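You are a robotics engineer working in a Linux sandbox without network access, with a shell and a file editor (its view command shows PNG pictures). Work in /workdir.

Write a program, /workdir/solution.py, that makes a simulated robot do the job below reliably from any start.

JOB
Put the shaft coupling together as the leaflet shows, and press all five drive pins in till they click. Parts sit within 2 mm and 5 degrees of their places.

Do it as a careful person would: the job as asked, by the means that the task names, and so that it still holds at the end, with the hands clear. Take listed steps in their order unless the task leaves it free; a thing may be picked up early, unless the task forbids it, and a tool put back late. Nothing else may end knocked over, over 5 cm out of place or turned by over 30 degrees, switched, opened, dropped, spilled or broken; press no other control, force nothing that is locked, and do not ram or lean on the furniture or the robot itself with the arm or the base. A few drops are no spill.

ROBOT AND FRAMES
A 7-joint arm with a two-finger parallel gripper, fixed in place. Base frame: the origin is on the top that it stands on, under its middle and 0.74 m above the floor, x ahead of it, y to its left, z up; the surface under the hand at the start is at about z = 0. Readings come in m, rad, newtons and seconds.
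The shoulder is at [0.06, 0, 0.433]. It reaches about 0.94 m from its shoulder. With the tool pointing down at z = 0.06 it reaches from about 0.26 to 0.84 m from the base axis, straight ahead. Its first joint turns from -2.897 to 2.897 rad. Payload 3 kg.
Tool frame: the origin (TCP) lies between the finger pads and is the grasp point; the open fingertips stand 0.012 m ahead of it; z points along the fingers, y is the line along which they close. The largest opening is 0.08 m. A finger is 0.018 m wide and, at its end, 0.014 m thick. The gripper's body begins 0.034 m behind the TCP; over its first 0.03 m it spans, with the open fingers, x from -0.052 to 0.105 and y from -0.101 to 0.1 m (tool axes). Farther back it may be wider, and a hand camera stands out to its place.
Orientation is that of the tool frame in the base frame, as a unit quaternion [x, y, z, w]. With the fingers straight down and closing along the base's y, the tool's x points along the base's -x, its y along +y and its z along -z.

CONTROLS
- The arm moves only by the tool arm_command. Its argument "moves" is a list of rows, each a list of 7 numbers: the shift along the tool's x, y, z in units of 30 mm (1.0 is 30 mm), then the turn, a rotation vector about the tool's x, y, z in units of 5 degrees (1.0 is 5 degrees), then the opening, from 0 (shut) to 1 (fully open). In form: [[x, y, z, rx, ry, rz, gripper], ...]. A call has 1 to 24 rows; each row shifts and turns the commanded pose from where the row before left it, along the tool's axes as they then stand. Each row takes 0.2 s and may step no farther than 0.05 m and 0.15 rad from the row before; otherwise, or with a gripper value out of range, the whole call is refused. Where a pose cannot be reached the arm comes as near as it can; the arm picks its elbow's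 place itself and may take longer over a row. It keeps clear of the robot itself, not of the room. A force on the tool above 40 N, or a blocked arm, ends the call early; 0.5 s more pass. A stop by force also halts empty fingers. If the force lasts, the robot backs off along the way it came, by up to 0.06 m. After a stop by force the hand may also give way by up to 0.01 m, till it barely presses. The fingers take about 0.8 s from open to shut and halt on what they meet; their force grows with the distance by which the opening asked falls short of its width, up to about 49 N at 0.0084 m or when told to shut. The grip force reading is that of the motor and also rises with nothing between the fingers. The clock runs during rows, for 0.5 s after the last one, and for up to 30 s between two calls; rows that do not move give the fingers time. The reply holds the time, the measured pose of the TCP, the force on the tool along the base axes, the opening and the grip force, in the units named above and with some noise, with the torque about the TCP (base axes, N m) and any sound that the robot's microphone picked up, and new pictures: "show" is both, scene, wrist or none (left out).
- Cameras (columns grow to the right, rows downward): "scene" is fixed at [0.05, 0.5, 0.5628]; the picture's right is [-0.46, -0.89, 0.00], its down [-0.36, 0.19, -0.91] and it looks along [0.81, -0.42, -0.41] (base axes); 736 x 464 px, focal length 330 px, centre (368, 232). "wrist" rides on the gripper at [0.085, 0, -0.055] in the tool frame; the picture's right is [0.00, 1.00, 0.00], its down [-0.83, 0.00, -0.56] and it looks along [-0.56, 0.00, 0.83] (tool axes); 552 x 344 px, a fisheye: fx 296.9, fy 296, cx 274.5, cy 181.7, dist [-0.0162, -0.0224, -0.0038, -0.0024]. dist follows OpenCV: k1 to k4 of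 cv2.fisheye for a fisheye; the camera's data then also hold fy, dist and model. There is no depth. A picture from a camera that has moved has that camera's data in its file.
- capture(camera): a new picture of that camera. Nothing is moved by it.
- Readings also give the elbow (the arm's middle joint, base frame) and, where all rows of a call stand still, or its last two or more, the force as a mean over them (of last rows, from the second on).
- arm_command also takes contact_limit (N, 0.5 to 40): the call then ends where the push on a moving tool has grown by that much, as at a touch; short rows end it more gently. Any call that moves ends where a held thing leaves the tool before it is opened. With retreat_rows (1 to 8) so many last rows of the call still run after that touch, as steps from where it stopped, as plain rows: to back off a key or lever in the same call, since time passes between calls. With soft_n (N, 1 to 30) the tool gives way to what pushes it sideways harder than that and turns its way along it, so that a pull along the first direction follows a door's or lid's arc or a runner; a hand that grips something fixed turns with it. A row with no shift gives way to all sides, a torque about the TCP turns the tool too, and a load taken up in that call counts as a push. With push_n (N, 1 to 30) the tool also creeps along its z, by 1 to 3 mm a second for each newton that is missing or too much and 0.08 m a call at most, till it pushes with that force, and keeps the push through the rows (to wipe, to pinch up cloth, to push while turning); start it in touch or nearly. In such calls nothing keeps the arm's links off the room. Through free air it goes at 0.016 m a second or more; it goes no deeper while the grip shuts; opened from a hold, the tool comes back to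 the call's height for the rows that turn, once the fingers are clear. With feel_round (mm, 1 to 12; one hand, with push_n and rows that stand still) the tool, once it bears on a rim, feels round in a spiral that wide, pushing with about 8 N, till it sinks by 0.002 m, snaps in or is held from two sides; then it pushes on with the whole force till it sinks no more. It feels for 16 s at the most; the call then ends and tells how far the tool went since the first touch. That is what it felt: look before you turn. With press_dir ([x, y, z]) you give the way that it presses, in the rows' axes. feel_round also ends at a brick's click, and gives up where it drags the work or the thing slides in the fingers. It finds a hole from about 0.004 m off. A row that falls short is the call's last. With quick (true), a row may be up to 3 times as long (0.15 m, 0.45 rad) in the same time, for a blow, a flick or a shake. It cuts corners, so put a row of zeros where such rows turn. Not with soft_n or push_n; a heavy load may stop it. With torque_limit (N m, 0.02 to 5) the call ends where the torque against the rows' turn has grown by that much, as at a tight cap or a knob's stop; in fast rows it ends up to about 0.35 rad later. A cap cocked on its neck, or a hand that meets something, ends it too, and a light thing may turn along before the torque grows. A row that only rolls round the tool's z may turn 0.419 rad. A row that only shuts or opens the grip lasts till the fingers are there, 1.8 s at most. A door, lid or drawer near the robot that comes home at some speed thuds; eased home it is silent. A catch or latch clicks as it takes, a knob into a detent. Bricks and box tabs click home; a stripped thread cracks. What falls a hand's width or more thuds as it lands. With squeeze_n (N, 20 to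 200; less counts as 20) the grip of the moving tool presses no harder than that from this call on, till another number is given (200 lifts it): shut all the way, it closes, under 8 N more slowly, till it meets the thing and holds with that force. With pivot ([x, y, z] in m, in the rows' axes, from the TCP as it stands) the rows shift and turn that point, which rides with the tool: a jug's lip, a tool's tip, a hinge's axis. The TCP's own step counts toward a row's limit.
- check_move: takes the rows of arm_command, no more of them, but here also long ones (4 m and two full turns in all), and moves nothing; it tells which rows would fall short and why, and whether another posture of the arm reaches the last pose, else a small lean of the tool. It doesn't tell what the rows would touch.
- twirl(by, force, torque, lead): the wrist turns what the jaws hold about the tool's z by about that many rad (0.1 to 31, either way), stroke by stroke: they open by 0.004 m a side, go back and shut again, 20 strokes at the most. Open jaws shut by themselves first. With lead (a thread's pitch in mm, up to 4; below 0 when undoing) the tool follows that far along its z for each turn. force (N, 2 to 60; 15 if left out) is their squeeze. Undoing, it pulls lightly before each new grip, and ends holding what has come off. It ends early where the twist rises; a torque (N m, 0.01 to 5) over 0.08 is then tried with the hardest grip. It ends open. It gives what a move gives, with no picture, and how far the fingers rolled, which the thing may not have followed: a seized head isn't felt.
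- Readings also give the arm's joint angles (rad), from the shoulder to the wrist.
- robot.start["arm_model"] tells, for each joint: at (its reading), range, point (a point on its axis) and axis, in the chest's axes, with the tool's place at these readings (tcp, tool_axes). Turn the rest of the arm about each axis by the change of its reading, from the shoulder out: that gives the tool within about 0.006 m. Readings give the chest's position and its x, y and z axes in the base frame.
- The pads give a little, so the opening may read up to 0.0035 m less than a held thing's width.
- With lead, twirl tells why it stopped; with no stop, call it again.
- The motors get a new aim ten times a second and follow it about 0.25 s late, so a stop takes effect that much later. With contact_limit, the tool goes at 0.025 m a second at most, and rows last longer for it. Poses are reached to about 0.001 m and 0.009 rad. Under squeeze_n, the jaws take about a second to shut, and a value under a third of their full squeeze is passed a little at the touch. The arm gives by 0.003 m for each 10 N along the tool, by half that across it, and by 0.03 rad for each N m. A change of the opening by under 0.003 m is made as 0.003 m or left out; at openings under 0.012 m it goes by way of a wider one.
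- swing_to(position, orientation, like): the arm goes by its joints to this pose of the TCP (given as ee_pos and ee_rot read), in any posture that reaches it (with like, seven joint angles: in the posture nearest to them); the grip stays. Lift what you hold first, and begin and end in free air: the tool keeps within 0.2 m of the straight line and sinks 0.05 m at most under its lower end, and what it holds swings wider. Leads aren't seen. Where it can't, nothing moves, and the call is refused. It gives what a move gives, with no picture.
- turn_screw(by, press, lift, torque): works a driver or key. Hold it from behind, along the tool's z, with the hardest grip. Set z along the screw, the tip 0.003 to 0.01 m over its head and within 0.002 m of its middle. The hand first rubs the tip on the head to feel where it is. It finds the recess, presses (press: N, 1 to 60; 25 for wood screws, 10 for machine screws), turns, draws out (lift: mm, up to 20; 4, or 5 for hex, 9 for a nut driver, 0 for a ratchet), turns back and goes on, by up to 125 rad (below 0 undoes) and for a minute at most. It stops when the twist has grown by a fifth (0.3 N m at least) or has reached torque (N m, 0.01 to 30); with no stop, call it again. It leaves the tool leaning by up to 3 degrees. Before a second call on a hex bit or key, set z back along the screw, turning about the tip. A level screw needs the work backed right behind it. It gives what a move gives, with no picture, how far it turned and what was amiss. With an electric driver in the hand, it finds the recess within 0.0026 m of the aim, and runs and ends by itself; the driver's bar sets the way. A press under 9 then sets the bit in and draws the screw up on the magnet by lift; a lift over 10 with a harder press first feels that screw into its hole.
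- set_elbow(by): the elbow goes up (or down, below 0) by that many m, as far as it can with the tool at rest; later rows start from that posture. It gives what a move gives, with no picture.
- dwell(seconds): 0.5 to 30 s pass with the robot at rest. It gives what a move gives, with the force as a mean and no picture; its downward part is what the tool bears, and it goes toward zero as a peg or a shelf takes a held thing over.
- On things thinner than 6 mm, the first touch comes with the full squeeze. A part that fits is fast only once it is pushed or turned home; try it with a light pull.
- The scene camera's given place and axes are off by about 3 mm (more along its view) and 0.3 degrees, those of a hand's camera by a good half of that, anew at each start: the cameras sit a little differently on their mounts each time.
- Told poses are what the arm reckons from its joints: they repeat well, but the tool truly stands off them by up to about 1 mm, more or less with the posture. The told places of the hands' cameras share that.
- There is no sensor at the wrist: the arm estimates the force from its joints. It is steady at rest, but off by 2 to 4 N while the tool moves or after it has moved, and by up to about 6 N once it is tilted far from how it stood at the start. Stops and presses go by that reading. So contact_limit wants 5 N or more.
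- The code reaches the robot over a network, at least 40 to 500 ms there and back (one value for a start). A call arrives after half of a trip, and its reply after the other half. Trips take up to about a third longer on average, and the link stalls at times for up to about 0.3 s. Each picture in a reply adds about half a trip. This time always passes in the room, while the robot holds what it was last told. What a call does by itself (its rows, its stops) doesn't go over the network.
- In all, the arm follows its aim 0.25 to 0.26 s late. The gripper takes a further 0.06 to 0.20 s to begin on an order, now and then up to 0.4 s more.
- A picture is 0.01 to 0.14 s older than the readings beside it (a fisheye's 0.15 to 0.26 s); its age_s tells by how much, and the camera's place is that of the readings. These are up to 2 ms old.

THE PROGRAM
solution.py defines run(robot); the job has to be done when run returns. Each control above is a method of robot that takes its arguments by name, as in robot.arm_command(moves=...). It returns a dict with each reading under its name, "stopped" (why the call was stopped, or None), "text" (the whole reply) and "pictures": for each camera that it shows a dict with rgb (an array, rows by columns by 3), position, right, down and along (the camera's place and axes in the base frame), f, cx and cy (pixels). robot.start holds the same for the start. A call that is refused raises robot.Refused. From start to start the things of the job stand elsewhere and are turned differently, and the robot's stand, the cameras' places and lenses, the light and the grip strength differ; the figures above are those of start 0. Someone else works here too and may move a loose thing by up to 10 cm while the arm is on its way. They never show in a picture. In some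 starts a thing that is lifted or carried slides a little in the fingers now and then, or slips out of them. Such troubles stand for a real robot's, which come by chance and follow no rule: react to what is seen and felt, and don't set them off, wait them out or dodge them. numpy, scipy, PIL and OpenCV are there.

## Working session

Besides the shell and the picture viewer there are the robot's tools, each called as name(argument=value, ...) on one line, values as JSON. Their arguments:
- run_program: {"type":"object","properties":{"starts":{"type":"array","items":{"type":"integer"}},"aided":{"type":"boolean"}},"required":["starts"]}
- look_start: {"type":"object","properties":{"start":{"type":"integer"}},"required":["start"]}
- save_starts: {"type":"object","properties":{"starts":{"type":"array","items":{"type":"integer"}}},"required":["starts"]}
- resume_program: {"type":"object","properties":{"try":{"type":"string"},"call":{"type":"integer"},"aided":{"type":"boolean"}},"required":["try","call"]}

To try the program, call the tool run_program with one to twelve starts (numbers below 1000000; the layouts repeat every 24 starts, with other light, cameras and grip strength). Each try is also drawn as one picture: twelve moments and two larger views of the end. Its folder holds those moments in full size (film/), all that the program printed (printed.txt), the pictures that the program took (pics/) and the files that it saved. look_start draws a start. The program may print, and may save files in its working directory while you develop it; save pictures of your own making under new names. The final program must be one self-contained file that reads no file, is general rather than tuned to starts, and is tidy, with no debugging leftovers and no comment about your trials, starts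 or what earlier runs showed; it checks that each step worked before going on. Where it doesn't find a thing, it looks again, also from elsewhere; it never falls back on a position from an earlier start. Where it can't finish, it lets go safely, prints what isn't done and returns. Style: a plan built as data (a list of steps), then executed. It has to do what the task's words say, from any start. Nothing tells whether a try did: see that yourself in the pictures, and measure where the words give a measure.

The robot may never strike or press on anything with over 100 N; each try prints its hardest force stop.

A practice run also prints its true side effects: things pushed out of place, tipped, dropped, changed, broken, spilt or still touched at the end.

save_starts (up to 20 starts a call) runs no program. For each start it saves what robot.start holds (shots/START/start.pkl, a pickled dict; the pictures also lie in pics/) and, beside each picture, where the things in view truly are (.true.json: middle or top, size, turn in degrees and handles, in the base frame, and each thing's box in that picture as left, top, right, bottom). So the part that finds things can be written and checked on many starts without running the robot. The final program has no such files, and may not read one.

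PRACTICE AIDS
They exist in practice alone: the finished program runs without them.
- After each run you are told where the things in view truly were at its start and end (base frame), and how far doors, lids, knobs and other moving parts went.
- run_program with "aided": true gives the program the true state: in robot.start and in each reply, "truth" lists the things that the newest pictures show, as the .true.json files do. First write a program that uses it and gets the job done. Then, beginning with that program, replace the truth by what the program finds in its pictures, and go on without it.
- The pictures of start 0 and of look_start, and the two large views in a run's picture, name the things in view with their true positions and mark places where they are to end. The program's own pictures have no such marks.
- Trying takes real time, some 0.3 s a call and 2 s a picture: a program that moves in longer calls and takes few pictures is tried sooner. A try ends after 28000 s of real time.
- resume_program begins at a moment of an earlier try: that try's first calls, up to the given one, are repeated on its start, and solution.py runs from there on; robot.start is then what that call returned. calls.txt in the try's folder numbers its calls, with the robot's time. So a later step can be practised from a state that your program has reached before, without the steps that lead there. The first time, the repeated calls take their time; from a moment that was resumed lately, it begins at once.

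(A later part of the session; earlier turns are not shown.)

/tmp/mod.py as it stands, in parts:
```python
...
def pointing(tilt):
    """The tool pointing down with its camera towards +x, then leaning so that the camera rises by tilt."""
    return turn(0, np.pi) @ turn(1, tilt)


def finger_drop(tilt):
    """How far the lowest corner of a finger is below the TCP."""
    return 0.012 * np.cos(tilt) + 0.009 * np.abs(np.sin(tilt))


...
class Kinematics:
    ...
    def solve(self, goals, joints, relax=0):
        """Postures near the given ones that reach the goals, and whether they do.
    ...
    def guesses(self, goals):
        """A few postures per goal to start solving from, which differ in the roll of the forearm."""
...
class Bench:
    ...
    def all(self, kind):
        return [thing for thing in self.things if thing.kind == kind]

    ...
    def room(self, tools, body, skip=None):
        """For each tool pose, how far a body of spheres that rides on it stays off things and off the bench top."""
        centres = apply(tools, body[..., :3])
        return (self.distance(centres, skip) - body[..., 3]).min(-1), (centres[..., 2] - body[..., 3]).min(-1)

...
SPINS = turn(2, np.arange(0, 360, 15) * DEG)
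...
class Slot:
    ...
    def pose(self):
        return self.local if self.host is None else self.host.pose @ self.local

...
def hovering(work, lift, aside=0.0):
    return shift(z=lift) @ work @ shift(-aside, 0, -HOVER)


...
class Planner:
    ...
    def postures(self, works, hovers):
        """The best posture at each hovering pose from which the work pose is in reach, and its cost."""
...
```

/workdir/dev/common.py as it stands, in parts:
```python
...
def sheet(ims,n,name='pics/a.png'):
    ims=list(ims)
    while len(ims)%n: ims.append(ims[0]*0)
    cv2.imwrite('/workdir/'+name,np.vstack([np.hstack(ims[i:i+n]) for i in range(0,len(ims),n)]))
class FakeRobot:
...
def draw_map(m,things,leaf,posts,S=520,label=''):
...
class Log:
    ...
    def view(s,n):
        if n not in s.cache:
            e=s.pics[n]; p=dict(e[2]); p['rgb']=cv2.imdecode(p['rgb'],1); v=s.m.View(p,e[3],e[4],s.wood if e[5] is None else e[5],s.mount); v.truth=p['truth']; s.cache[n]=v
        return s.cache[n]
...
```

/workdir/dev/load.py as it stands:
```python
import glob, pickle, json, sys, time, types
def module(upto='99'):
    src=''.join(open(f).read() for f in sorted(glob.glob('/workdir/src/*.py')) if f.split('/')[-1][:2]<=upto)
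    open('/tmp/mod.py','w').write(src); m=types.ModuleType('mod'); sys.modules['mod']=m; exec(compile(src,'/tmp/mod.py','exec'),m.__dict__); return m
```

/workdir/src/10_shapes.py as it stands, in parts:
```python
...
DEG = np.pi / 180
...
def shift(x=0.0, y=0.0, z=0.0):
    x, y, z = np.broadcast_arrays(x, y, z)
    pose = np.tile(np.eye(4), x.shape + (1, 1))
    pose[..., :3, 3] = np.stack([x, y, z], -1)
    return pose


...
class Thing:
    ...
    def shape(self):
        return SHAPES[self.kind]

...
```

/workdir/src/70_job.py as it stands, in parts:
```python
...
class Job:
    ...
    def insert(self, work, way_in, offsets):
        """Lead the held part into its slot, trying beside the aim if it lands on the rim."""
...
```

```bash
cd /workdir; sed -n 305,378p src/60_plan.py; echo ------; for s in 38 39 41; do echo == $s; grep -n -E "push|snap|SETBACK|TOUCH|force" runs/010_start$s/trace.txt | cut -c1-200 | tail -32; done
```

```text
        """Stances for setting the thing, so gripped, into slots of one kind, as (stance, slot, spin)."""
        options, way_in = list(product(slots, SPINS[:1] if slots[0].lying else SPINS)), entry(slots[0], grip)
        works = shift(z=slots[0].depth - way_in) @ np.array([slot.pose @ spin for slot, spin in options]) @ grip.pose
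        stances = self.stances(works, way_in + FREE_LIFT, grip.opening, thing, load_spheres(thing, grip),
                               HANDLING[thing.kind].aside if slots[0].host else 0.0)
        return [(stance, *options[stance.index]) for stance in stances]

    def transfer(self, things, slots):
        """The best way to take one of the things straight to one of the slots, or None."""
        best, known = None, {}
        for thing in things if slots else []:
            for style, grip in self.shifting_grips(thing) if slots[0].lying else standing_grips(thing):
                picks = self.picks(thing, grip) if best is None or style + 0.5 < best.cost else []
                key = np.round(grip.pose, 3).tobytes()
                if picks and key not in known:
                    known[key] = self.places(thing, grip, slots)[:48]
                for pick, (place, slot, spin) in product(picks, known.get(key, [])):
                    if thing.kind == "alloy" and slot.host and place.index != pick.index:
                        continue    # keyed: it has to arrive turned as the slot is
                    cost = (style + pick.cost + place.cost + 0.03 * np.abs(pick.joints - self.arm.joints).sum()
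                            + 0.08 * np.abs(place.joints - pick.joints).sum())
                    if best is None or cost < best.cost:
                        side = SPINS[pick.index]
                        best = Transfer(thing, replace(grip, pose=side @ grip.pose), pick, slot, spin @ inverse(side),
                                        place, cost)
        return best

    def stopovers(self, thing, lying):
        """Spots on the bench from which the thing is easy to take on."""
        rest = laid_down(thing.kind) if lying else np.eye(4)
        poses = np.array([spot(x, y, yaw) @ rest for x, y in self.bench.free_spots(thing.middle, 5)
                          for yaw in np.arange(12 if lying else 1) * 30 * DEG]).reshape(-1, 4, 4)
        poses = poses[self.bench.distance(apply(poses, thing.shape.skin()), thing).min(-1) > 0.025]
        if lying and len(poses):
            grip = standing_grips(Thing(thing.kind, rest))[0][1]
            picks = self.stances(poses @ grip.pose, FREE_LIFT, grip.opening, thing)
            poses = [poses[pick.index] for pick in picks if pick.cost < picks[0].cost + 0.6]
        return [Slot(pose) for pose in poses]

    def next_transfer(self, things, goals, halfway=()):
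        """Straight to a goal if that can be done with ease; else to a better place to go on from."""
        options = [(0.0, self.transfer(things, goals))]

        def best():
            rated = [(extra + option.cost, option) for extra, option in options if option is not None]
            return min(rated, key=lambda pair: pair[0], default=(np.inf, None))

        if best()[0] > 3.0:
            options.append((2.0, self.transfer([thing for thing in things if thing.lying], list(halfway))))
        for thing, lying in product(things, (False, True)):
            cost, option = best()
            wanted = thing.lying if lying else thing.kind != "pin"
            if wanted and cost > 3.5 and (option is None or option.pick.cost > 1.2):
                options.append((2.5, self.transfer([thing], self.stopovers(thing, lying))))
        return best()[1]

    def way_is_clear(self, start, end, load, skip, margin):
        """Whether a swing keeps the margin; near ends that have less room than that, it has to gain room."""
        joints = np.linspace(start, end, int(np.abs(end - start).max() / 0.04) + 3)
        tools = self.kinematics.forward(joints)[0]
        body = np.vstack([finger_spheres(self.arm.opening), HAND_SPHERES] + ([] if load is None else [load]))
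        room = np.minimum.reduce([*self.bench.room(tools, body, skip), self.forearm_room(joints)])
        gone = np.append(0, np.cumsum(gap(tools[1:], tools[:-1])[0]))
        near_ends = np.minimum(room[0] + 0.1 * gone, room[-1] + 0.1 * (gone[-1] - gone)) - 0.003
        return bool((room >= np.minimum(near_ends, margin)).all())

    def way(self, end, load=None, skip=None):
        """Postures that lead from the present one to the end, as low as the things on the bench allow."""
        def raised(joints, margin):
            tool = self.kinematics.forward(joints[None])[0][0]
            outward = np.append(tool[:2, 3] - self.kinematics.points[0, :2], 0)
            inward = outward * np.clip(0.52 / np.linalg.norm(outward) - 1, -0.2, 0.8)
            offsets = np.array([rise * UP + pull * inward for rise in (0.06, 0.13, 0.21, 0.30) for pull in (0, 1)])
            vias, reached = self.kinematics.solve(shift(*offsets.T) @ tool, np.tile(joints, (len(offsets), 1)), 6)
------
== 38
49:[234]     arm_command STOP stopped in row 4: TOUCH [] F [1.7, 1.4, 1.4] at [353.8 163.1  71.1]
50:[238]     arm_command STOP stopped in row 3: TOUCH [] F [2.3, 0.8, 2.5] at [353.7 164.7  72.4]
51:[242]     arm_command STOP stopped in row 4: TOUCH [] F [2.0, 0.1, 1.3] at [353.4 162.9  71. ]
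52:[246]     arm_command STOP stopped in row 3: TOUCH [] F [2.1, 0.7, 1.9] at [354.7 162.2  71.6]
53:[250]     arm_command STOP stopped in row 4: TOUCH [] F [2.1, 0.2, 1.3] at [354.6 164.2  72. ]
94:[410]     arm_command STOP stopped in row 15: TOUCH [] F [1.4, -1.3, 3.7] at [347.8 160.2  98. ]
95:[413]   push 10.9 False
99:[467]     arm_command STOP stopped in row 15: TOUCH [] F [-0.4, 0.2, 5.8] at [348.8 161.1  97.8]
100:[470]   push 10.8 False
105:[528]     arm_command STOP stopped in row 15: TOUCH [] F [0.6, -0.6, 4.9] at [348.1 161.4  97.8]
106:[531]   push 11.0 False
111:[589]     arm_command STOP stopped in row 15: TOUCH [] F [2.0, -0.1, 4.6] at [349. 161.  98.]
112:[592]   push 11.0 False
116:[650]     arm_command STOP stopped in row 15: TOUCH [] F [0.3, -0.1, 4.7] at [348.7 161.   97.9]
117:[653]   push 11.1 False
== 39
30:[202]     arm_command STOP stopped in row 4: TOUCH [] F [0.2, 1.5, 0.8] at [271.  245.   71.1]
88:[508]     arm_command STOP stopped in row 12: TOUCH [] F [-1.0, 0.3, -0.5] at [222.9 229.1  99.9]
89:[512]   push 11.8 False
93:[581]     arm_command STOP stopped in row 14: TOUCH [] F [-1.7, -0.7, 2.6] at [223.2 229.   99.5]
94:[585]   push 11.6 False
99:[657]     arm_command STOP stopped in row 14: TOUCH [] F [-2.7, 2.6, 3.0] at [223.5 229.4  99. ]
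100:[661]   push 11.0 False
104:[734]     arm_command STOP stopped in row 15: TOUCH [] F [-0.7, 1.0, 3.0] at [222.9 229.3  99.1]
105:[738]   push 11.1 False
109:[806]     arm_command STOP stopped in row 15: TOUCH [] F [0.1, 0.7, 5.9] at [223.4 230.2  99.1]
110:[810]   push 11.3 False
== 41
97:[533]     arm_command   ['heard: snap'] F [-4.4, -4.0, 12.5] at [438.  391.7  85.3]
98:[537]   push 0.0 True
115:[617]     arm_command STOP stopped in row 5: TOUCH [] F [0.0, -0.8, -0.7] at [369.2 349.1  98. ]
119:[648]     arm_command   ['heard: snap'] F [-1.7, -2.0, 8.8] at [371.6 356.7  85.6]
120:[652]   push -0.1 True
134:[731] !! SETBACK in push_down swing_to was refused: it found no way there; nothing moved
139:[808]     arm_command   ['heard: snap'] F [-2.6, -4.7, 9.6] at [363.  403.   85.2]
140:[812]   push -0.4 True
152:[890]     arm_command STOP stopped in row 8: TOUCH [] F [-0.7, -1.9, -1.2] at [409.6 430.4  98.3]
153:[896]     arm_command STOP stopped in row 7: TOUCH [] F [-1.1, -0.7, -1.1] at [410.5 429.8  99.1]
154:[902]     arm_command STOP stopped in row 7: TOUCH [] F [-2.0, -1.6, 1.2] at [410.8 430.2  99. ]
158:[933]     arm_command   ['heard: snap'] F [-3.6, -3.7, 12.5] at [406.8 423.3  86. ]
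159:[936]   push 0.3 True
183:[1113]     arm_command   ['heard: snap'] F [-2.0, -0.1, 8.5] at [416.4 348.7  86.1]
184:[1117]   push 0.5 True
```

```bash
cd /workdir; ls runs/010_start38 runs/010_start38/film | head -40; sed -n 72,100p runs/010_start38/trace.txt | cut -c1-230; echo; sed -n 68,90p runs/010_start39/trace.txt | cut -c1-230; grep -n "" runs/010_start38/calls.txt | sed -n 1,3p | cut -c1-200
```

```text
runs/010_start38:
calls.txt
film
film.png
log.pkl
pics
printed.txt
solution.py
trace.txt

runs/010_start38/film:
00_0s.png
01_21s.png
02_79s.png
03_101s.png
04_133s.png
05_168s.png
06_224s.png
07_278s.png
08_346s.png
09_427s.png
10_531s.png
11_653s.png
[319]   measure_grip alloy v33 sup 0.90 d [-0.05  0.49 -0.25] r [-0.    0.01  0.35] TRUE-ERR [ 0.54  0.43 -0.09] yaw -0.6 
[319]   measure_grip alloy v33 sup 0.89 d [-0.04  0.49 -0.25] r [-0.    0.02  0.33] TRUE-ERR [ 0.53  0.43 -0.07] yaw -0.6 
[319]   fit_level steel v33 sup 1.00 d [-0.02 -0.09  0.13] r [-0.  0.  0.] TRUE-ERR [-0.75  0.62  0.14] yaw 0.5 
[328]   insert True way 18.0 off [0.17 0.08 0.67] F [4.0, 0.2, -1.6]
[333]   fit_seated alloy v34 sup 0.91 d [ 0.05  0.36 -0.6 ] r [0.17 0.37 0.03] TRUE-ERR [ 0.3   0.98 -0.45] yaw 0.6 
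[333] PLAN w18 pin at [447.56 -43.56   7.8 ] -> alloy0 cost 0.6 (0.2,0.1) tilts 45,-39 q [ 0.14  0.72  0.03  2.15 -0.67  1.   -0.22] [ 0.31  0.54 -0.01  2.11  0.24  1.17 -2.97] 1.8s
[337]    vias 1 0.5s
[341]   fit_level pin v35 sup 0.96 d [ 0.7  -0.6  -0.05] r [-0.    0.   -0.86] TRUE-ERR [-0.37  1.46 -0.24] 
[350]   pick True 0.0166
[357]   measure_grip pin v36 sup 0.86 d [-0.05 -0.54  0.38] r [ 0.   -0.05 -0.  ] TRUE-ERR [-0.2   0.06  0.64] 
[357]   measure_grip pin v36 sup 0.85 d [-0.14 -0.54  0.48] r [ 0.   -0.18 -0.  ] TRUE-ERR [-0.34  0.07  0.62] 
[357]   fit_level alloy v36 sup 0.83 d [-0.65 -0.4   0.17] r [ 0.   -0.    0.49] TRUE-ERR [-0.47  0.63  0.31] yaw 1.1 
[364]   insert True way 10.0 off [ 0.61 -0.67  0.02] F [2.7, 2.0, 2.5]
[368] PLAN w18 pin at [426.8  163.98  73.81] -> alloy3 cost 1.0 (0.1,0.4) tilts 15,15 q [ 0.43  0.26 -0.05  2.53  0.32  0.58  0.38] [ 0.51  0.15 -0.    2.71  0.01  0.54  0.01] 1.0s
[375]   fit_seated pin v37 sup 0.75 d [0.34 0.12 0.67] r [2.88 0.53 0.05] TRUE-ERR [-0.87  1.1   1.49] 
[385]   pick True 0.0166
[387]   measure_grip pin v38 sup 0.80 d [-0.46  0.26 -0.18] r [ 0.   -0.36  0.  ] TRUE-ERR [-1.06  0.12  1.34] 
[387]   measure_grip pin v38 sup 0.90 d [-0.73  0.23 -0.25] r [ 0.   -2.03  0.  ] TRUE-ERR [-0.8   0.22  1.34] 
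[387]   fit_level alloy v38 sup 0.85 d [ 0.96  0.15 -0.34] r [0.   0.   0.29] TRUE-ERR [-0.51  0.78 -0.03] yaw 0.4 
[394]   insert True way 10.0 off [-0.41  0.04  1.17] F [0.8, 0.8, 2.7]
[399]   fit_seated pin v39 sup 0.79 d [-0.05 -0.07  0.6 ] r [-2.32 -1.31 -0.03] TRUE-ERR [-0.31 -0.54  1.08] 
[403]   fit_level alloy v40 sup 0.87 d [ 0.18  0.31 -0.18] r [-0.    0.   -0.42] TRUE-ERR [-0.33  1.1  -0.2 ] yaw -0.1 
[410]     arm_command STOP stopped in row 15: TOUCH [] F [1.4, -1.3, 3.7] at [347.8 160.2  98. ]
[413]   push 10.9 False
[443] map 7s steel(0.390,0.178) block(0.416,-0.190) pinL(0.428,-0.300) pinL(0.288,-0.002) pinL(0.689,-0.005) pinL(0.565,0.120) posts 23 leaflet True
[455]   fit_level alloy v48 sup 0.94 d [ 0.02 -2.27  0.1 ] r [-0.    0.    0.02] TRUE-ERR [ 0.04  0.12 -0.1 ] yaw -0.2 
[460]   fit_level alloy v49 sup 0.85 d [-0.17  0.17 -0.12] r [0.   0.   0.07] TRUE-ERR [-0.14  0.29 -0.23] yaw -0.1 
[467]     arm_command STOP stopped in row 15: TOUCH [] F [-0.4, 0.2, 5.8] at [348.8 161.1  97.8]
[470]   push 10.8 False

[394]   fit_level pin v33 sup 0.98 d [ 1.02 -3.14  0.07] r [-0.   -0.    2.11] TRUE-ERR [-0.4   0.   -0.13] 
[394]   fit_level block v33 sup 0.00 d [0. 0. 0.] r [0. 0. 0.] TRUE-ERR [-0.95 -1.17  0.  ] 
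[404]   pick True 0.0169
[416] PLAN w18 pin at [ 475.69 -240.      7.8 ] -> alloy0 cost 1.0 (0.4,0.0) tilts 45,-39 q [-0.3   0.66  0.03  2.31 -1.66  0.77 -0.25] [ 0.92  0.47 -0.    2.22  0.06  1.13 -3.11] 1.3s
[423]   fit_level pin v34 sup 0.96 d [1.13 0.8  0.01] r [-0.    0.   -0.07] TRUE-ERR [-0.31  0.18 -0.18] 
[434]   pick True 0.0169
[434]    vias 1 0.5s
[443]   measure_grip pin v35 sup 0.77 d [ 0.01 -0.03  1.12] r [ 0.   -0.07 -0.  ] TRUE-ERR [0.35 0.61 1.66] 
[443]   measure_grip pin v35 sup 0.87 d [-0.63 -0.06  2.05] r [ 0.   -1.91 -0.  ] TRUE-ERR [-0.4  -0.17  1.36] 
[443]   fit_level alloy v35 sup 0.89 d [ 0.29 -0.41 -0.35] r [ 0.   -0.   -0.52] TRUE-ERR [0.23 0.12 0.38] yaw -0.9 
[452]   insert True way 10.0 off [-0.46  0.5  -0.06] F [1.1, 3.6, 1.4]
[457] PLAN w18 pin at [271.11 289.38  73.88] -> alloy3 cost 1.4 (0.1,0.5) tilts 30,30 q [ 0.89  0.32 -0.02  2.43  0.2   0.91  0.14] [ 0.95  0.19 -0.02  2.66  0.08  0.82  0.04] 2.0s
[466]   fit_seated pin v36 sup 1.00 d [0.27 0.47 0.04] r [-1.16  0.06  0.  ] TRUE-ERR [ 0.38 -1.16  0.91] 
[478]   pick True 0.0169
[480]   measure_grip pin v37 sup 0.88 d [0.14 0.61 0.35] r [-0.   -0.15 -0.  ] TRUE-ERR [-0.13  0.09  1.08] 
[480]   measure_grip pin v37 sup 0.60 d [ 5.26 -0.24 -0.9 ] r [0.   5.83 0.  ] TRUE-ERR [-2.11 -3.28  4.71] 
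[480]   fit_level alloy v37 sup 0.90 d [ 0.54  0.31 -0.45] r [ 0.  -0.   1.4] TRUE-ERR [-0.23  0.43 -0.07] yaw -0.5 
[489]   insert True way 10.0 off [ 0.35 -0.08  0.85] F [0.9, 1.0, 1.6]
[495]   fit_seated pin v38 sup 1.00 d [ 0.56 -0.2   0.49] r [ 0.35  1.38 -0.  ] TRUE-ERR [ 0.33 -0.24  0.92] 
[500]   fit_level alloy v39 sup 0.88 d [-0.02  0.14 -0.23] r [-0.   -0.    0.68] TRUE-ERR [-0.25  0.57 -0.3 ] yaw 0.2 
[508]     arm_command STOP stopped in row 12: TOUCH [] F [-1.0, 0.3, -0.5] at [222.9 229.1  99.9]
[512]   push 11.8 False
[552] map 9s steel(0.239,0.269) block(0.429,0.058) pinL(0.460,0.246) pinL(0.528,-0.073) pinL(0.392,0.260) pinL(0.485,0.141) posts 30 leaflet True
1:1 1.3 s arm_command
2:2 3.3 s swing_to
3:3 5.2 s swing_to
```

```bash
cd /workdir; grep -n -E " (39[5-9]|40[0-9]|41[0-4])\.[0-9] s" runs/010_start38/calls.txt | cut -c1-100; cat runs/010_start38/printed.txt | head; python - <<'E'
import sys; sys.path.insert(0,'dev')
from common import *
m=module('70'); L=Log(m,'010_start38')
v=L.view(49); print([ (x['name'],x.get('centre'),x.get('yaw')) for x in v.truth])
v=L.view(40); print([ (x['name'],x.get('centre'),x.get('yaw')) for x in v.truth])
ims=[cv2.resize(L.view(n).rgb[...,::-1],None,fx=1.4,fy=1.4) for n in (39,40,48,49)]
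sheet(ims,2)
E
```

```text
224:224 395.3 s arm_command
225:225 396.5 s arm_command
226:226 398.0 s arm_command
227:227 398.8 s arm_command
228:228 400.6 s arm_command
229:229 402.2 s swing_to
230:230 403.0 s arm_command
231:231 405.7 s arm_command
232:232 406.6 s arm_command
233:233 410.1 s arm_command
234:234 411.5 s arm_command
235:235 413.1 s arm_command
236:236 414.5 s arm_command
press pin 1 till it clicks: the pin doesn't click home
press pin 1 till it clicks: the pin doesn't click home
press pin 1 till it clicks: the pin doesn't click home
press pin 1 till it clicks: the pin doesn't click home
press pin 1 till it clicks: the pin doesn't click home
Not done: press pin 1 till it clicks; set pin 2 into its hole; press pin 2 till it clicks; set pin 3 into its hole; press pin 3 till it clicks; set pin 4 into its hole; press pin 4 till it clicks; set pin 5 into its hole; press pin 5 till it clicks; move clear
[('steel coupling half', [0.39, 0.175, 0.023], -18.0), ('centring plug', [0.39, 0.176, 0.048], 151.0), ('alloy coupling half', [0.39, 0.176, 0.069], -17.0), ('buffer bush', [0.39, 0.135, 0.04], -131.0), ('buffer bush', [0.413, 0.208, 0.04], -177.0), ('buffer bush', [0.366, 0.207, 0.04], 80.0), ('buffer bush', [0.352, 0.163, 0.04], -77.0), ('buffer bush', [0.428, 0.163, 0.04], -117.0), ('drive pin', [0.566, 0.12, 0.008], -45.0), ('drive pin', [0.69, -0.007, 0.008], -26.0), ('drive pin', [0.352, 0.163, 0.063], 57.0), ('drive pin', [0.431, -0.3, 0.008], -78.0), ('drive pin', [0.29, -0.002, 0.008], -153.0), ('pin block', [0.417, -0.191, 0.013], -135.0)]
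[('steel coupling half', [0.39, 0.175, 0.023], -18.0), ('centring plug', [0.39, 0.175, 0.048], 151.0), ('alloy coupling half', [0.39, 0.175, 0.069], -17.0), ('buffer bush', [0.39, 0.135, 0.04], -131.0), ('buffer bush', [0.413, 0.208, 0.04], -177.0), ('buffer bush', [0.366, 0.207, 0.04], 80.0), ('buffer bush', [0.352, 0.163, 0.04], -77.0), ('buffer bush', [0.428, 0.163, 0.04], -117.0), ('drive pin', [0.566, 0.12, 0.008], -45.0), ('drive pin', [0.69, -0.007, 0.008], -26.0), ('drive pin', [0.352, 0.163, 0.073], 57.0), ('drive pin', [0.431, -0.3, 0.008], -78.0), ('drive pin', [0.29, -0.002, 0.008], -153.0), ('pin block', [0.417, -0.191, 0.013], -135.0)]
```

View /workdir/pics/a.png

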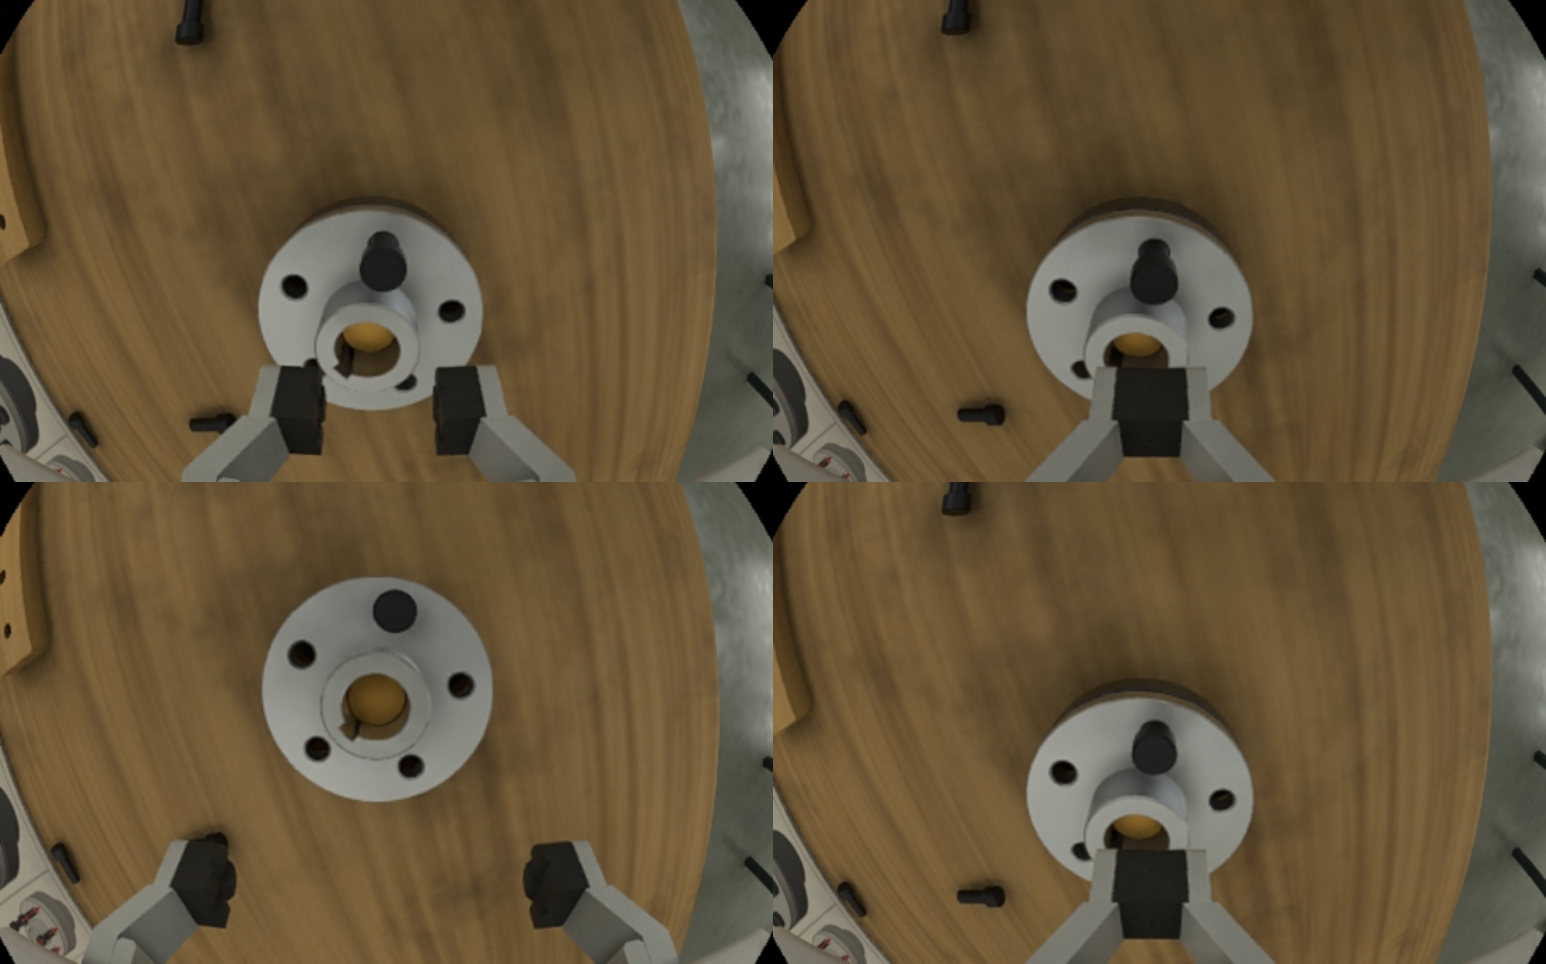

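```bash
cd /workdir; cat > solution.py <<'E'
import numpy as np
from scipy.spatial.transform import Rotation
def run(robot):
    r = robot.start
    def down(d, n):
        R = Rotation.from_quat(r['ee_rot']).as_matrix()
        return [[*(R.T @ [0, 0, -d / n / 0.03]).tolist(), 0, 0, 0, 0.0]] * n
    def say(tag):
        print(tag, np.round(np.array(r['ee_pos']) * 1000, 1), r['ft_force'], r['ft_torque'], r['stopped'], [l for l in r['text'].split('\n') if 'heard' in l])
    say('start'); print(Rotation.from_quat(r['ee_rot']).as_matrix().round(2))
    r = robot.arm_command(moves=down(0.014, 7)); say('14')
    for i in range(16):
        r = robot.arm_command(moves=down(0.0015, 1) + [[0] * 7] * 2); say(i)
        if r['stopped'] or 'snap' in r['text']: break
    if 'snap' not in r['text']:
        for depth, n in ((0.020, 10), (0.020, 7), (0.022, 5)):
            r = robot.arm_command(moves=down(depth, n)); say(('fast', depth, n))
            if 'snap' in r['text']: break
    r = robot.arm_command(moves=down(-0.04, 4), show='wrist'); say('up')
E
```

```text
(no output)
```

resume_program(try="010_start38", call=232, aided=true)

```text
start 38: the program ran to its end; ended at 421 s after 11 calls; force stops 0; side effects: none; picture: runs/011_start38/film.png
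truly, at the start (base frame, m): steel coupling half middle [0.39, 0.175, 0.023], turned -17.0 degrees; centring plug middle [0.597, 0.04, 0.02], turned 139.0 degrees; alloy coupling half middle [0.311, -0.125, 0.019], turned -47.0 degrees; buffer bush middle [0.738, 0.273, 0.01], turned -54.0 degrees; buffer bush middle [0.524, 0.01, 0.01], turned 157.0 degrees; buffer bush middle [0.719, 0.131, 0.01], turned 67.0 degrees; buffer bush middle [0.834, 0.319, 0.01], turned 90.0 degrees; buffer bush middle [0.557, 0.252, 0.01], turned -116.0 degrees; drive pin middle [0.566, 0.12, 0.008], turned -45.0 degrees; drive pin middle [0.69, -0.007, 0.008], turned -26.0 degrees; drive pin middle [0.45, -0.044, 0.008], turned -61.0 degrees; drive pin middle [0.431, -0.3, 0.008], turned -78.0 degrees; drive pin middle [0.29, -0.002, 0.008], turned -153.0 degrees; pin block middle [0.417, -0.191, 0.013], turned -135.0 degrees; shaft coupling leaflet middle [0.711, -0.168, 0.133], turned -136.0 degrees
truly, at the end (base frame, m): steel coupling half middle [0.39, 0.175, 0.023], turned -18.0 degrees; centring plug middle [0.39, 0.176, 0.048], turned 151.0 degrees; alloy coupling half middle [0.39, 0.176, 0.069], turned -17.0 degrees; buffer bush middle [0.39, 0.135, 0.04], turned -131.0 degrees; drive pin middle [0.566, 0.12, 0.008], turned -45.0 degrees; drive pin middle [0.69, -0.007, 0.008], turned -26.0 degrees; drive pin middle [0.352, 0.163, 0.052], turned 56.0 degrees; drive pin middle [0.431, -0.3, 0.008], turned -78.0 degrees; drive pin middle [0.29, -0.002, 0.008], turned -153.0 degrees; pin block middle [0.417, -0.191, 0.013], turned -135.0 degrees
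start [346.6 159.8 112.5] [0.4, 0.4, 2.4] [0.01, 0.09, -0.03] None []
[[-0.85 -0.5  -0.18]
 [-0.49  0.87 -0.1 ]
 [ 0.21  0.01 -0.98]]
14 [347.2 159.9  99.9] [1.6, 0.6, 7.3] [0.12, 0.05, 0.0] None []
0 [347.6 160.1  99.4] [0.8, 0.6, 9.7] [0.01, -0.07, 0.01] None []
1 [348.2 160.5  99.1] [1.0, -0.7, 13.3] [0.16, -0.03, -0.02] None []
2 [348.5 160.3  98.4] [0.8, 0.1, 14.7] [0.27, -0.14, -0.04] None []
3 [348.6 160.7  98.2] [0.5, -2.2, 19.1] [0.33, -0.13, -0.11] None []
4 [348.8 160.5  98. ] [-0.9, -1.1, 22.4] [0.38, -0.11, -0.11] None []
5 [348.5 160.2  98. ] [-2.8, -2.0, 28.8] [0.41, -0.14, -0.11] None []
6 [348.5 160.4  97.7] [-2.7, -4.8, 31.7] [0.4, -0.12, -0.15] None []
7 [348.  160.4  94.6] [3.6, -0.4, 14.2] [-0.04, 0.18, -0.04] None []
8 [347.6 160.1  87.5] [1.0, -1.3, 11.7] [0.03, 0.02, 0.04] None ['heard: snap']
up [346.2 159.2 124.5] [1.3, -0.4, 0.4] [0.15, 0.16, -0.22] None []
```

```bash
cd /workdir; grep -E " (49[89]|50[0-9]|51[0-2])\.[0-9] s" runs/010_start39/calls.txt | cut -c1-100; grep -h -E "snap" runs/010_start{36,40}/trace.txt runs/009*/trace.txt | cut -c1-120
```

```text
226 499.2 s swing_to
227 500.4 s arm_command
228 503.5 s arm_command
229 504.8 s arm_command
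230 508.2 s arm_command
231 510.0 s arm_command
232 511.5 s arm_command
[418]     arm_command   ['heard: snap'] F [-1.8, 0.6, 8.9] at [243.3 500.6  85.6]
[474]     arm_command   ['heard: snap'] F [-3.3, -1.3, 10.2] at [250.7 454.   85.4]
[523]     arm_command   ['heard: snap'] F [-0.3, -3.5, 8.8] at [298.1 447.7  86.5]
[618]     arm_command   ['heard: snap'] F [0.3, -3.2, 10.4] at [317.  491.6  86.7]
[709]     arm_command   ['heard: snap'] F [-1.1, -2.0, 9.8] at [283.7 522.6  85.9]
[562]     arm_command   ['heard: snap'] F [1.3, 0.5, 13.5] at [337.1  98.1  85.8]
[653]     arm_command   ['heard: snap'] F [0.3, -1.0, 11.3] at [353.2  53.9  88.4]
[874]     arm_command   ['heard: snap'] F [2.9, -1.4, 9.1] at [373.3 134.5  86.8]
[971]     arm_command   ['heard: snap'] F [-0.1, -2.3, 11.8] at [402.2  60.1  86.2]
[1056]     arm_command   ['heard: snap'] F [-2.6, 1.2, 9.5] at [411.8 106.6  86.2]
[420]     arm_command   ['heard: snap'] F [-2.8, 0.7, 10.1] at [603.4 130.1  86.3]
[480]     arm_command   ['heard: snap'] F [-6.0, 2.8, 12.3] at [557.8 122.3  85.8]
[588]     arm_command   ['heard: snap'] F [-4.8, -1.8, 11.7] at [551.6  75.5  86. ]
[664]     arm_command   ['heard: snap'] F [-3.0, 2.5, 12.8] at [592.8  56.   86.2]
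[746]     arm_command   ['heard: snap'] F [-4.0, 3.5, 11.0] at [625.   90.1  86.2]
```

resume_program(try="010_start39", call=229, aided=true)

```text
start 39: the program ran to its end; ended at 524 s after 11 calls; force stops 0; side effects: none; picture: runs/012_start39/film.png
truly, at the start (base frame, m): steel coupling half middle [0.238, 0.268, 0.023], turned 34.0 degrees; centring plug middle [0.434, 0.321, 0.02], turned -85.0 degrees; alloy coupling half middle [0.305, 0.071, 0.019], turned -102.0 degrees; buffer bush middle [0.295, 0.673, 0.01], turned 136.0 degrees; buffer bush middle [0.33, 0.507, 0.01], turned 5.0 degrees; buffer bush middle [0.341, 0.442, 0.01], turned 153.0 degrees; buffer bush middle [0.5, 0.62, 0.01], turned 26.0 degrees; buffer bush middle [0.413, 0.395, 0.01], turned -1.0 degrees; drive pin middle [0.46, 0.247, 0.008], turned -84.0 degrees; drive pin middle [0.485, 0.143, 0.008], turned -167.0 degrees; drive pin middle [0.393, 0.261, 0.008], turned 131.0 degrees; drive pin middle [0.53, -0.072, 0.008], turned -78.0 degrees; drive pin middle [0.394, -0.132, 0.008], turned -26.0 degrees
truly, at the end (base frame, m): steel coupling half middle [0.238, 0.268, 0.023], turned 34.0 degrees; alloy coupling half middle [0.238, 0.268, 0.069], turned 34.0 degrees; buffer bush middle [0.198, 0.269, 0.04], turned -144.0 degrees; buffer bush middle [0.269, 0.244, 0.04], turned 1.0 degrees; drive pin middle [0.46, 0.247, 0.008], turned -84.0 degrees; drive pin middle [0.485, 0.143, 0.008], turned -167.0 degrees; drive pin middle [0.393, 0.261, 0.008], turned 131.0 degrees; drive pin middle [0.53, -0.072, 0.008], turned -78.0 degrees; drive pin middle [0.224, 0.231, 0.052], turned 75.0 degrees; pin block middle [0.43, 0.06, 0.013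], turned -90.0 degrees; shaft coupling leaflet middle [0.628, 0.343, 0.133], turned -89.0 degrees
start [222.4 227.8 112.8] [0.9, 0.5, 0.1] [-0.12, 0.2, 0.08] None []
[[-0.45 -0.87 -0.21]
 [-0.79  0.5  -0.36]
 [ 0.42  0.   -0.91]]
14 [222.5 228.4 101.1] [-1.9, 0.3, 4.2] [-0.11, -0.02, 0.21] None []
0 [222.4 228.2 100.2] [-2.1, 0.8, 7.7] [-0.07, -0.04, 0.19] None []
1 [222.7 228.6  99.7] [-1.7, -0.6, 11.8] [0.08, -0.01, 0.15] None []
2 [223.  229.1  99.5] [-2.8, -1.5, 16.3] [0.08, -0.07, 0.16] None []
3 [223.1 229.2  99.1] [-4.0, -0.9, 20.8] [0.07, -0.17, 0.21] None []
4 [223.  229.3  99.1] [-4.3, -2.0, 25.0] [0.08, -0.14, 0.18] None []
5 [222.5 228.7  93.5] [-2.9, -0.4, 10.0] [0.04, -0.03, 0.19] None []
6 [222.6 228.8  91.8] [-0.9, 0.4, 10.6] [-0.07, 0.07, 0.16] None []
7 [222.5 228.7  90.4] [-1.7, 0.1, 10.2] [-0.14, -0.04, 0.16] None []
8 [222.6 228.7  88.7] [-2.1, 0.6, 9.9] [-0.16, -0.03, 0.2] None ['heard: snap']
up [222.2 227.5 125.9] [1.3, 3.1, -1.9] [-0.24, 0.19, 0.16] None []
```

```bash
cd /workdir; grep -n -E "PLAN|pick|SETBACK|map |fit_level bush" runs/010_start37/trace.txt | cut -c1-260 | tail -32
```

```text
1:[33] map 12s steel(0.154,0.715) alloy(0.216,0.234) block(0.378,0.209) plug(0.212,0.572) bush(0.154,0.558) bush(0.269,0.501) bush(0.302,0.627) bush(0.245,0.800) bush(0.367,0.419) pinL(0.356,0.048) pinL(0.131,0.487) pinL(0.477,0.183) pinL(0.334,0.349) pinL(0.4
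8:[66] map 12s steel(0.151,0.717) alloy(0.217,0.236) block(0.379,0.210) plug(0.214,0.572) bush(0.154,0.558) bush(0.268,0.501) bush(0.302,0.628) bush(0.368,0.420) bush(0.244,0.801) pinL(0.129,0.487) pinL(0.477,0.184) pinL(0.357,0.049) pinL(0.333,0.349) pinL(0.4
9:[66] PLAN w22 bush at [301.78 627.98   9.8 ] -> steel3 cost 1.0 (0.0,0.8) tilts 0,-0 q [ 1.2   0.92 -0.    1.63 -0.    0.6  -1.68] [ 1.41  0.87 -0.    1.57 -0.    0.71 -1.68] 6.0s
10:[93]   fit_level bush v11 sup 0.87 d [ 0.65 -0.52  0.1 ] r [0. 0. 0.] TRUE-ERR [-1.84  0.46 -0.1 ] 
11:[102]   pick True 0.0209
17:[116] PLAN w22 bush at [267.56 501.36   9.8 ] -> steel2 cost 1.0 (0.0,0.8) tilts 0,-0 q [ 1.18  0.67 -0.    2.17 -0.    0.31 -1.7 ] [ 1.47  0.86 -0.    1.59 -0.    0.7  -1.61] 4.0s
18:[123]   fit_level bush v14 sup 0.84 d [ 0.96 -0.06  0.08] r [0. 0. 0.] TRUE-ERR [-1.59  0.22 -0.12] 
19:[131]   pick True 0.0206
26:[152] PLAN w22 bush at [367.83 420.33   9.8 ] -> steel4 cost 1.1 (0.0,0.8) tilts 0,-0 q [ 0.94  0.63 -0.    2.24 -0.    0.26 -2.99] [ 1.39  1.01 -0.    1.29 -0.    0.84 -2.99] 3.1s
27:[158]   fit_level bush v17 sup 0.83 d [0.99 1.02 0.01] r [-0.  0.  0.] TRUE-ERR [-1.18  0.14 -0.19] 
28:[167]   pick True 0.0211
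38:[200] PLAN w22 bush at [153.75 558.29   9.8 ] -> steel1 cost 1.5 (0.4,0.8) tilts 0,0 q [ 1.4   0.7  -0.    2.08 -0.    0.35  0.62] [ 1.5   0.99 -0.    1.33 -0.    0.82  0.5 ] 2.4s
39:[210]   fit_level bush v20 sup 0.90 d [-0.43 -0.51  0.02] r [ 0. -0.  0.] TRUE-ERR [-0.82  0.62 -0.18] 
41:[218]   pick True 0.0209
48:[269] map 9s steel(0.152,0.718) alloy(0.217,0.237) block(0.378,0.210) plug(0.210,0.574) bush(0.244,0.796) pinL(0.476,0.183) pinL(0.129,0.488) pinL(0.357,0.050) pinL(0.333,0.349) pinL(0.432,0.117) posts 31 leaflet True
51:[285] PLAN w22 bush at [244.3  796.22   9.8 ] -> steel0 cost 4.4 (3.0,0.9) tilts 15,15 q [ 1.35  1.25 -0.    1.05 -0.02  0.58 -3.09] [ 1.46  0.96 -0.01  1.49 -0.1   0.44 -2.87] 2.6s
52:[295]   fit_level bush v31 sup 0.83 d [-2.35 -1.05  0.12] r [-0. -0.  0.] TRUE-ERR [-2.06 -0.73 -0.08] 
53:[295]   pick False 0.0319
55:[334] map 9s steel(0.153,0.717) alloy(0.217,0.236) block(0.378,0.210) plug(0.213,0.570) bush(0.244,0.801) pinL(0.129,0.487) pinL(0.476,0.184) pinL(0.357,0.050) pinL(0.333,0.350) pinL(0.433,0.116) posts 13 leaflet True
59:[392] map 9s steel(0.152,0.718) alloy(0.217,0.235) block(0.378,0.210) plug(0.214,0.573) bush(0.245,0.801) pinL(0.129,0.488) pinL(0.477,0.184) pinL(0.357,0.049) pinL(0.332,0.350) pinL(0.432,0.117) posts 13 leaflet True
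63:[447] map 9s steel(0.152,0.718) alloy(0.218,0.236) block(0.378,0.210) plug(0.211,0.574) bush(0.244,0.796) pinL(0.477,0.184) pinL(0.128,0.488) pinL(0.357,0.049) pinL(0.333,0.350) pinL(0.432,0.118) posts 31 leaflet True
66:[466] PLAN w22 bush at [243.58 796.18   9.8 ] -> steel0 cost 4.4 (3.0,0.9) tilts 15,15 q [ 1.35  1.25 -0.    1.05 -0.02  0.58 -3.09] [ 1.46  0.96 -0.01  1.49 -0.1   0.44 -2.86] 2.9s
67:[477]   fit_level bush v56 sup 0.75 d [-2.5  -0.79  0.09] r [-0. -0.  0.] TRUE-ERR [-2.13 -0.6  -0.11] 
68:[477]   pick False 0.0322
```

```bash
cd /workdir; cat > dev/x.py <<'E'
from common import *
m=module('70'); L=Log(m,'010_start37')
maps=[e for e in L.L if e[0]=='map']; e=maps[3]
print([(x['name'][:8],x['centre']) for x in L.view(31).truth])
print(e[3][np.linalg.norm(e[3][:,:2]-[.247,.802],axis=1)<.25]*1000)
a=draw_map(m,e[1],e[2],e[3],S=600); b=cv2.resize(L.view(31).rgb[...,::-1],None,fx=1.5,fy=1.5)
b=np.vstack([b,np.zeros((a.shape[0]-b.shape[0],b.shape[1],3),np.uint8)])
cv2.imwrite('/workdir/pics/a.png',np.hstack([a,b]))
E
cd dev; OMP_NUM_THREADS=1 python x.py; cat load.py
```

```text
[('steel co', [0.154, 0.718, 0.023]), ('centring', [0.214, 0.574, 0.02]), ('alloy co', [0.218, 0.235, 0.019]), ('buffer b', [0.117, 0.732, 0.04]), ('buffer b', [0.176, 0.685, 0.04]), ('buffer b', [0.247, 0.802, 0.01]), ('buffer b', [0.129, 0.687, 0.04]), ('buffer b', [0.193, 0.729, 0.04]), ('drive pi', [0.13, 0.488, 0.008]), ('drive pi', [0.358, 0.048, 0.008]), ('drive pi', [0.435, 0.116, 0.008]), ('drive pi', [0.478, 0.184, 0.008]), ('drive pi', [0.333, 0.35, 0.008]), ('shaft co', [0.56, 0.478, 0.133])]
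[]
import glob, pickle, json, sys, time, types
def module(upto='99'):
    src=''.join(open(f).read() for f in sorted(glob.glob('/workdir/src/*.py')) if f.split('/')[-1][:2]<=upto)
    open('/tmp/mod.py','w').write(src); m=types.ModuleType('mod'); sys.modules['mod']=m; exec(compile(src,'/tmp/mod.py','exec'),m.__dict__); return m
```

View /workdir/pics/a.png

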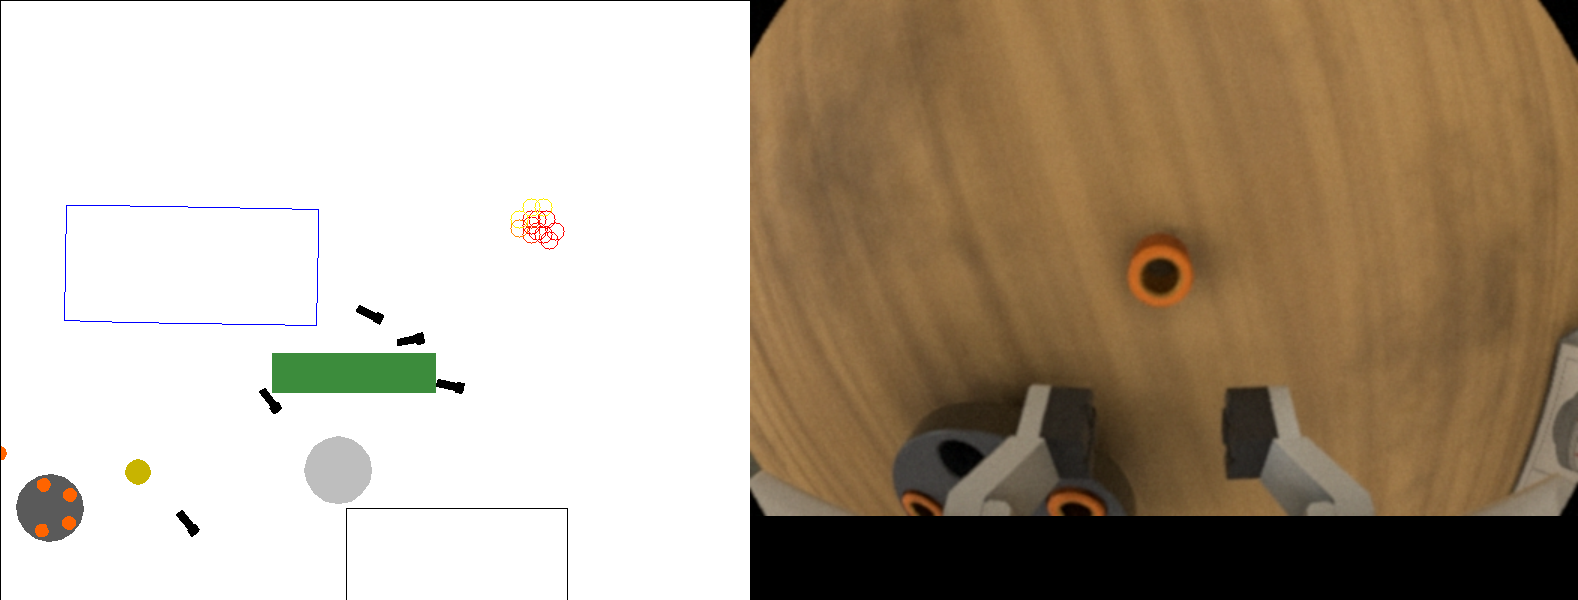

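```bash
cd /workdir; cat >> dev/common.py <<'E'
def job_from_log(m,L,e):
    r=FakeRobot(); r.start=L.L[0][1]; j=m.Job(r); b=j.bench
    b.things=[m.Thing(k,p) for k,p in e[1]]; b.leaflet,b.posts,b.inland=e[2],e[3],e[4].astype(float); j.steel=b.all('steel')[0]; return j
E
cat > dev/x.py <<'E'
from common import *
m=module('70'); L=Log(m,'010_start37'); DEG=m.DEG
j=job_from_log(m,L,[e for e in L.L if e[0]=='map'][3]); b=j.bench; P=j.planner
t=[x for x in b.all('bush') if x.pose[2,3]<.01][0]; t.pose=m.shift(.247,.802)
for tilt in (0,8,15,22,30,45,-8,-15,-25):
    g=m.shift(z=.011+m.finger_drop(tilt*DEG))@m.pointing(tilt*DEG); works=t.pose@m.SPINS@g
    hand,h=b.room(works,m.HAND_SPHERES,t)
    gs,goals=P.kinematics.guesses(works); low,ok=P.kinematics.solve(goals,gs,relax=24)
    q4=np.where(ok,low[:,3],-1).reshape(-1,5).max(1); _,c=P.postures(works,m.hovering(works,.014))
    print(tilt,f'h{h[0]*1000:.0f}',' '.join(f'{i*15}:{hand[i]*1000:.0f}/{q4[i]:.2f}/{c[i]:.1f}' for i in range(24) if q4[i]>0))
print(P.kinematics.limits)
E
cd dev; OMP_NUM_THREADS=1 python x.py
```

```text
0 h45 
8 h50 
15 h48 
22 h45 45:4/0.62/2.1 60:1/0.76/1.4 75:2/0.80/1.2 90:-1/0.78/2.1
30 h38 30:-7/0.56/inf 45:-5/0.82/1.3 60:-8/0.92/0.9 75:-7/0.95/0.7 90:-6/0.92/1.6 120:-9/0.65/2.8
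45 h20 30:-16/0.73/1.9 45:-13/0.89/1.3 60:-17/1.00/1.7 75:-13/1.00/1.7 90:-17/0.96/2.0 105:-17/0.86/1.3 120:-17/0.78/1.6
-8 h34 
-15 h23 
-25 h6 225:-40/0.73/1.7 240:-40/0.84/1.2 255:-23/0.87/1.0 270:-3/0.85/1.1 285:-3/0.77/1.5
[[-2.86  2.86]
 [-1.73  1.73]
 [-2.86  2.86]
 [ 0.1   3.04]
 [-2.86  2.86]
 [-0.58  3.12]
 [-3.65  2.08]]
```

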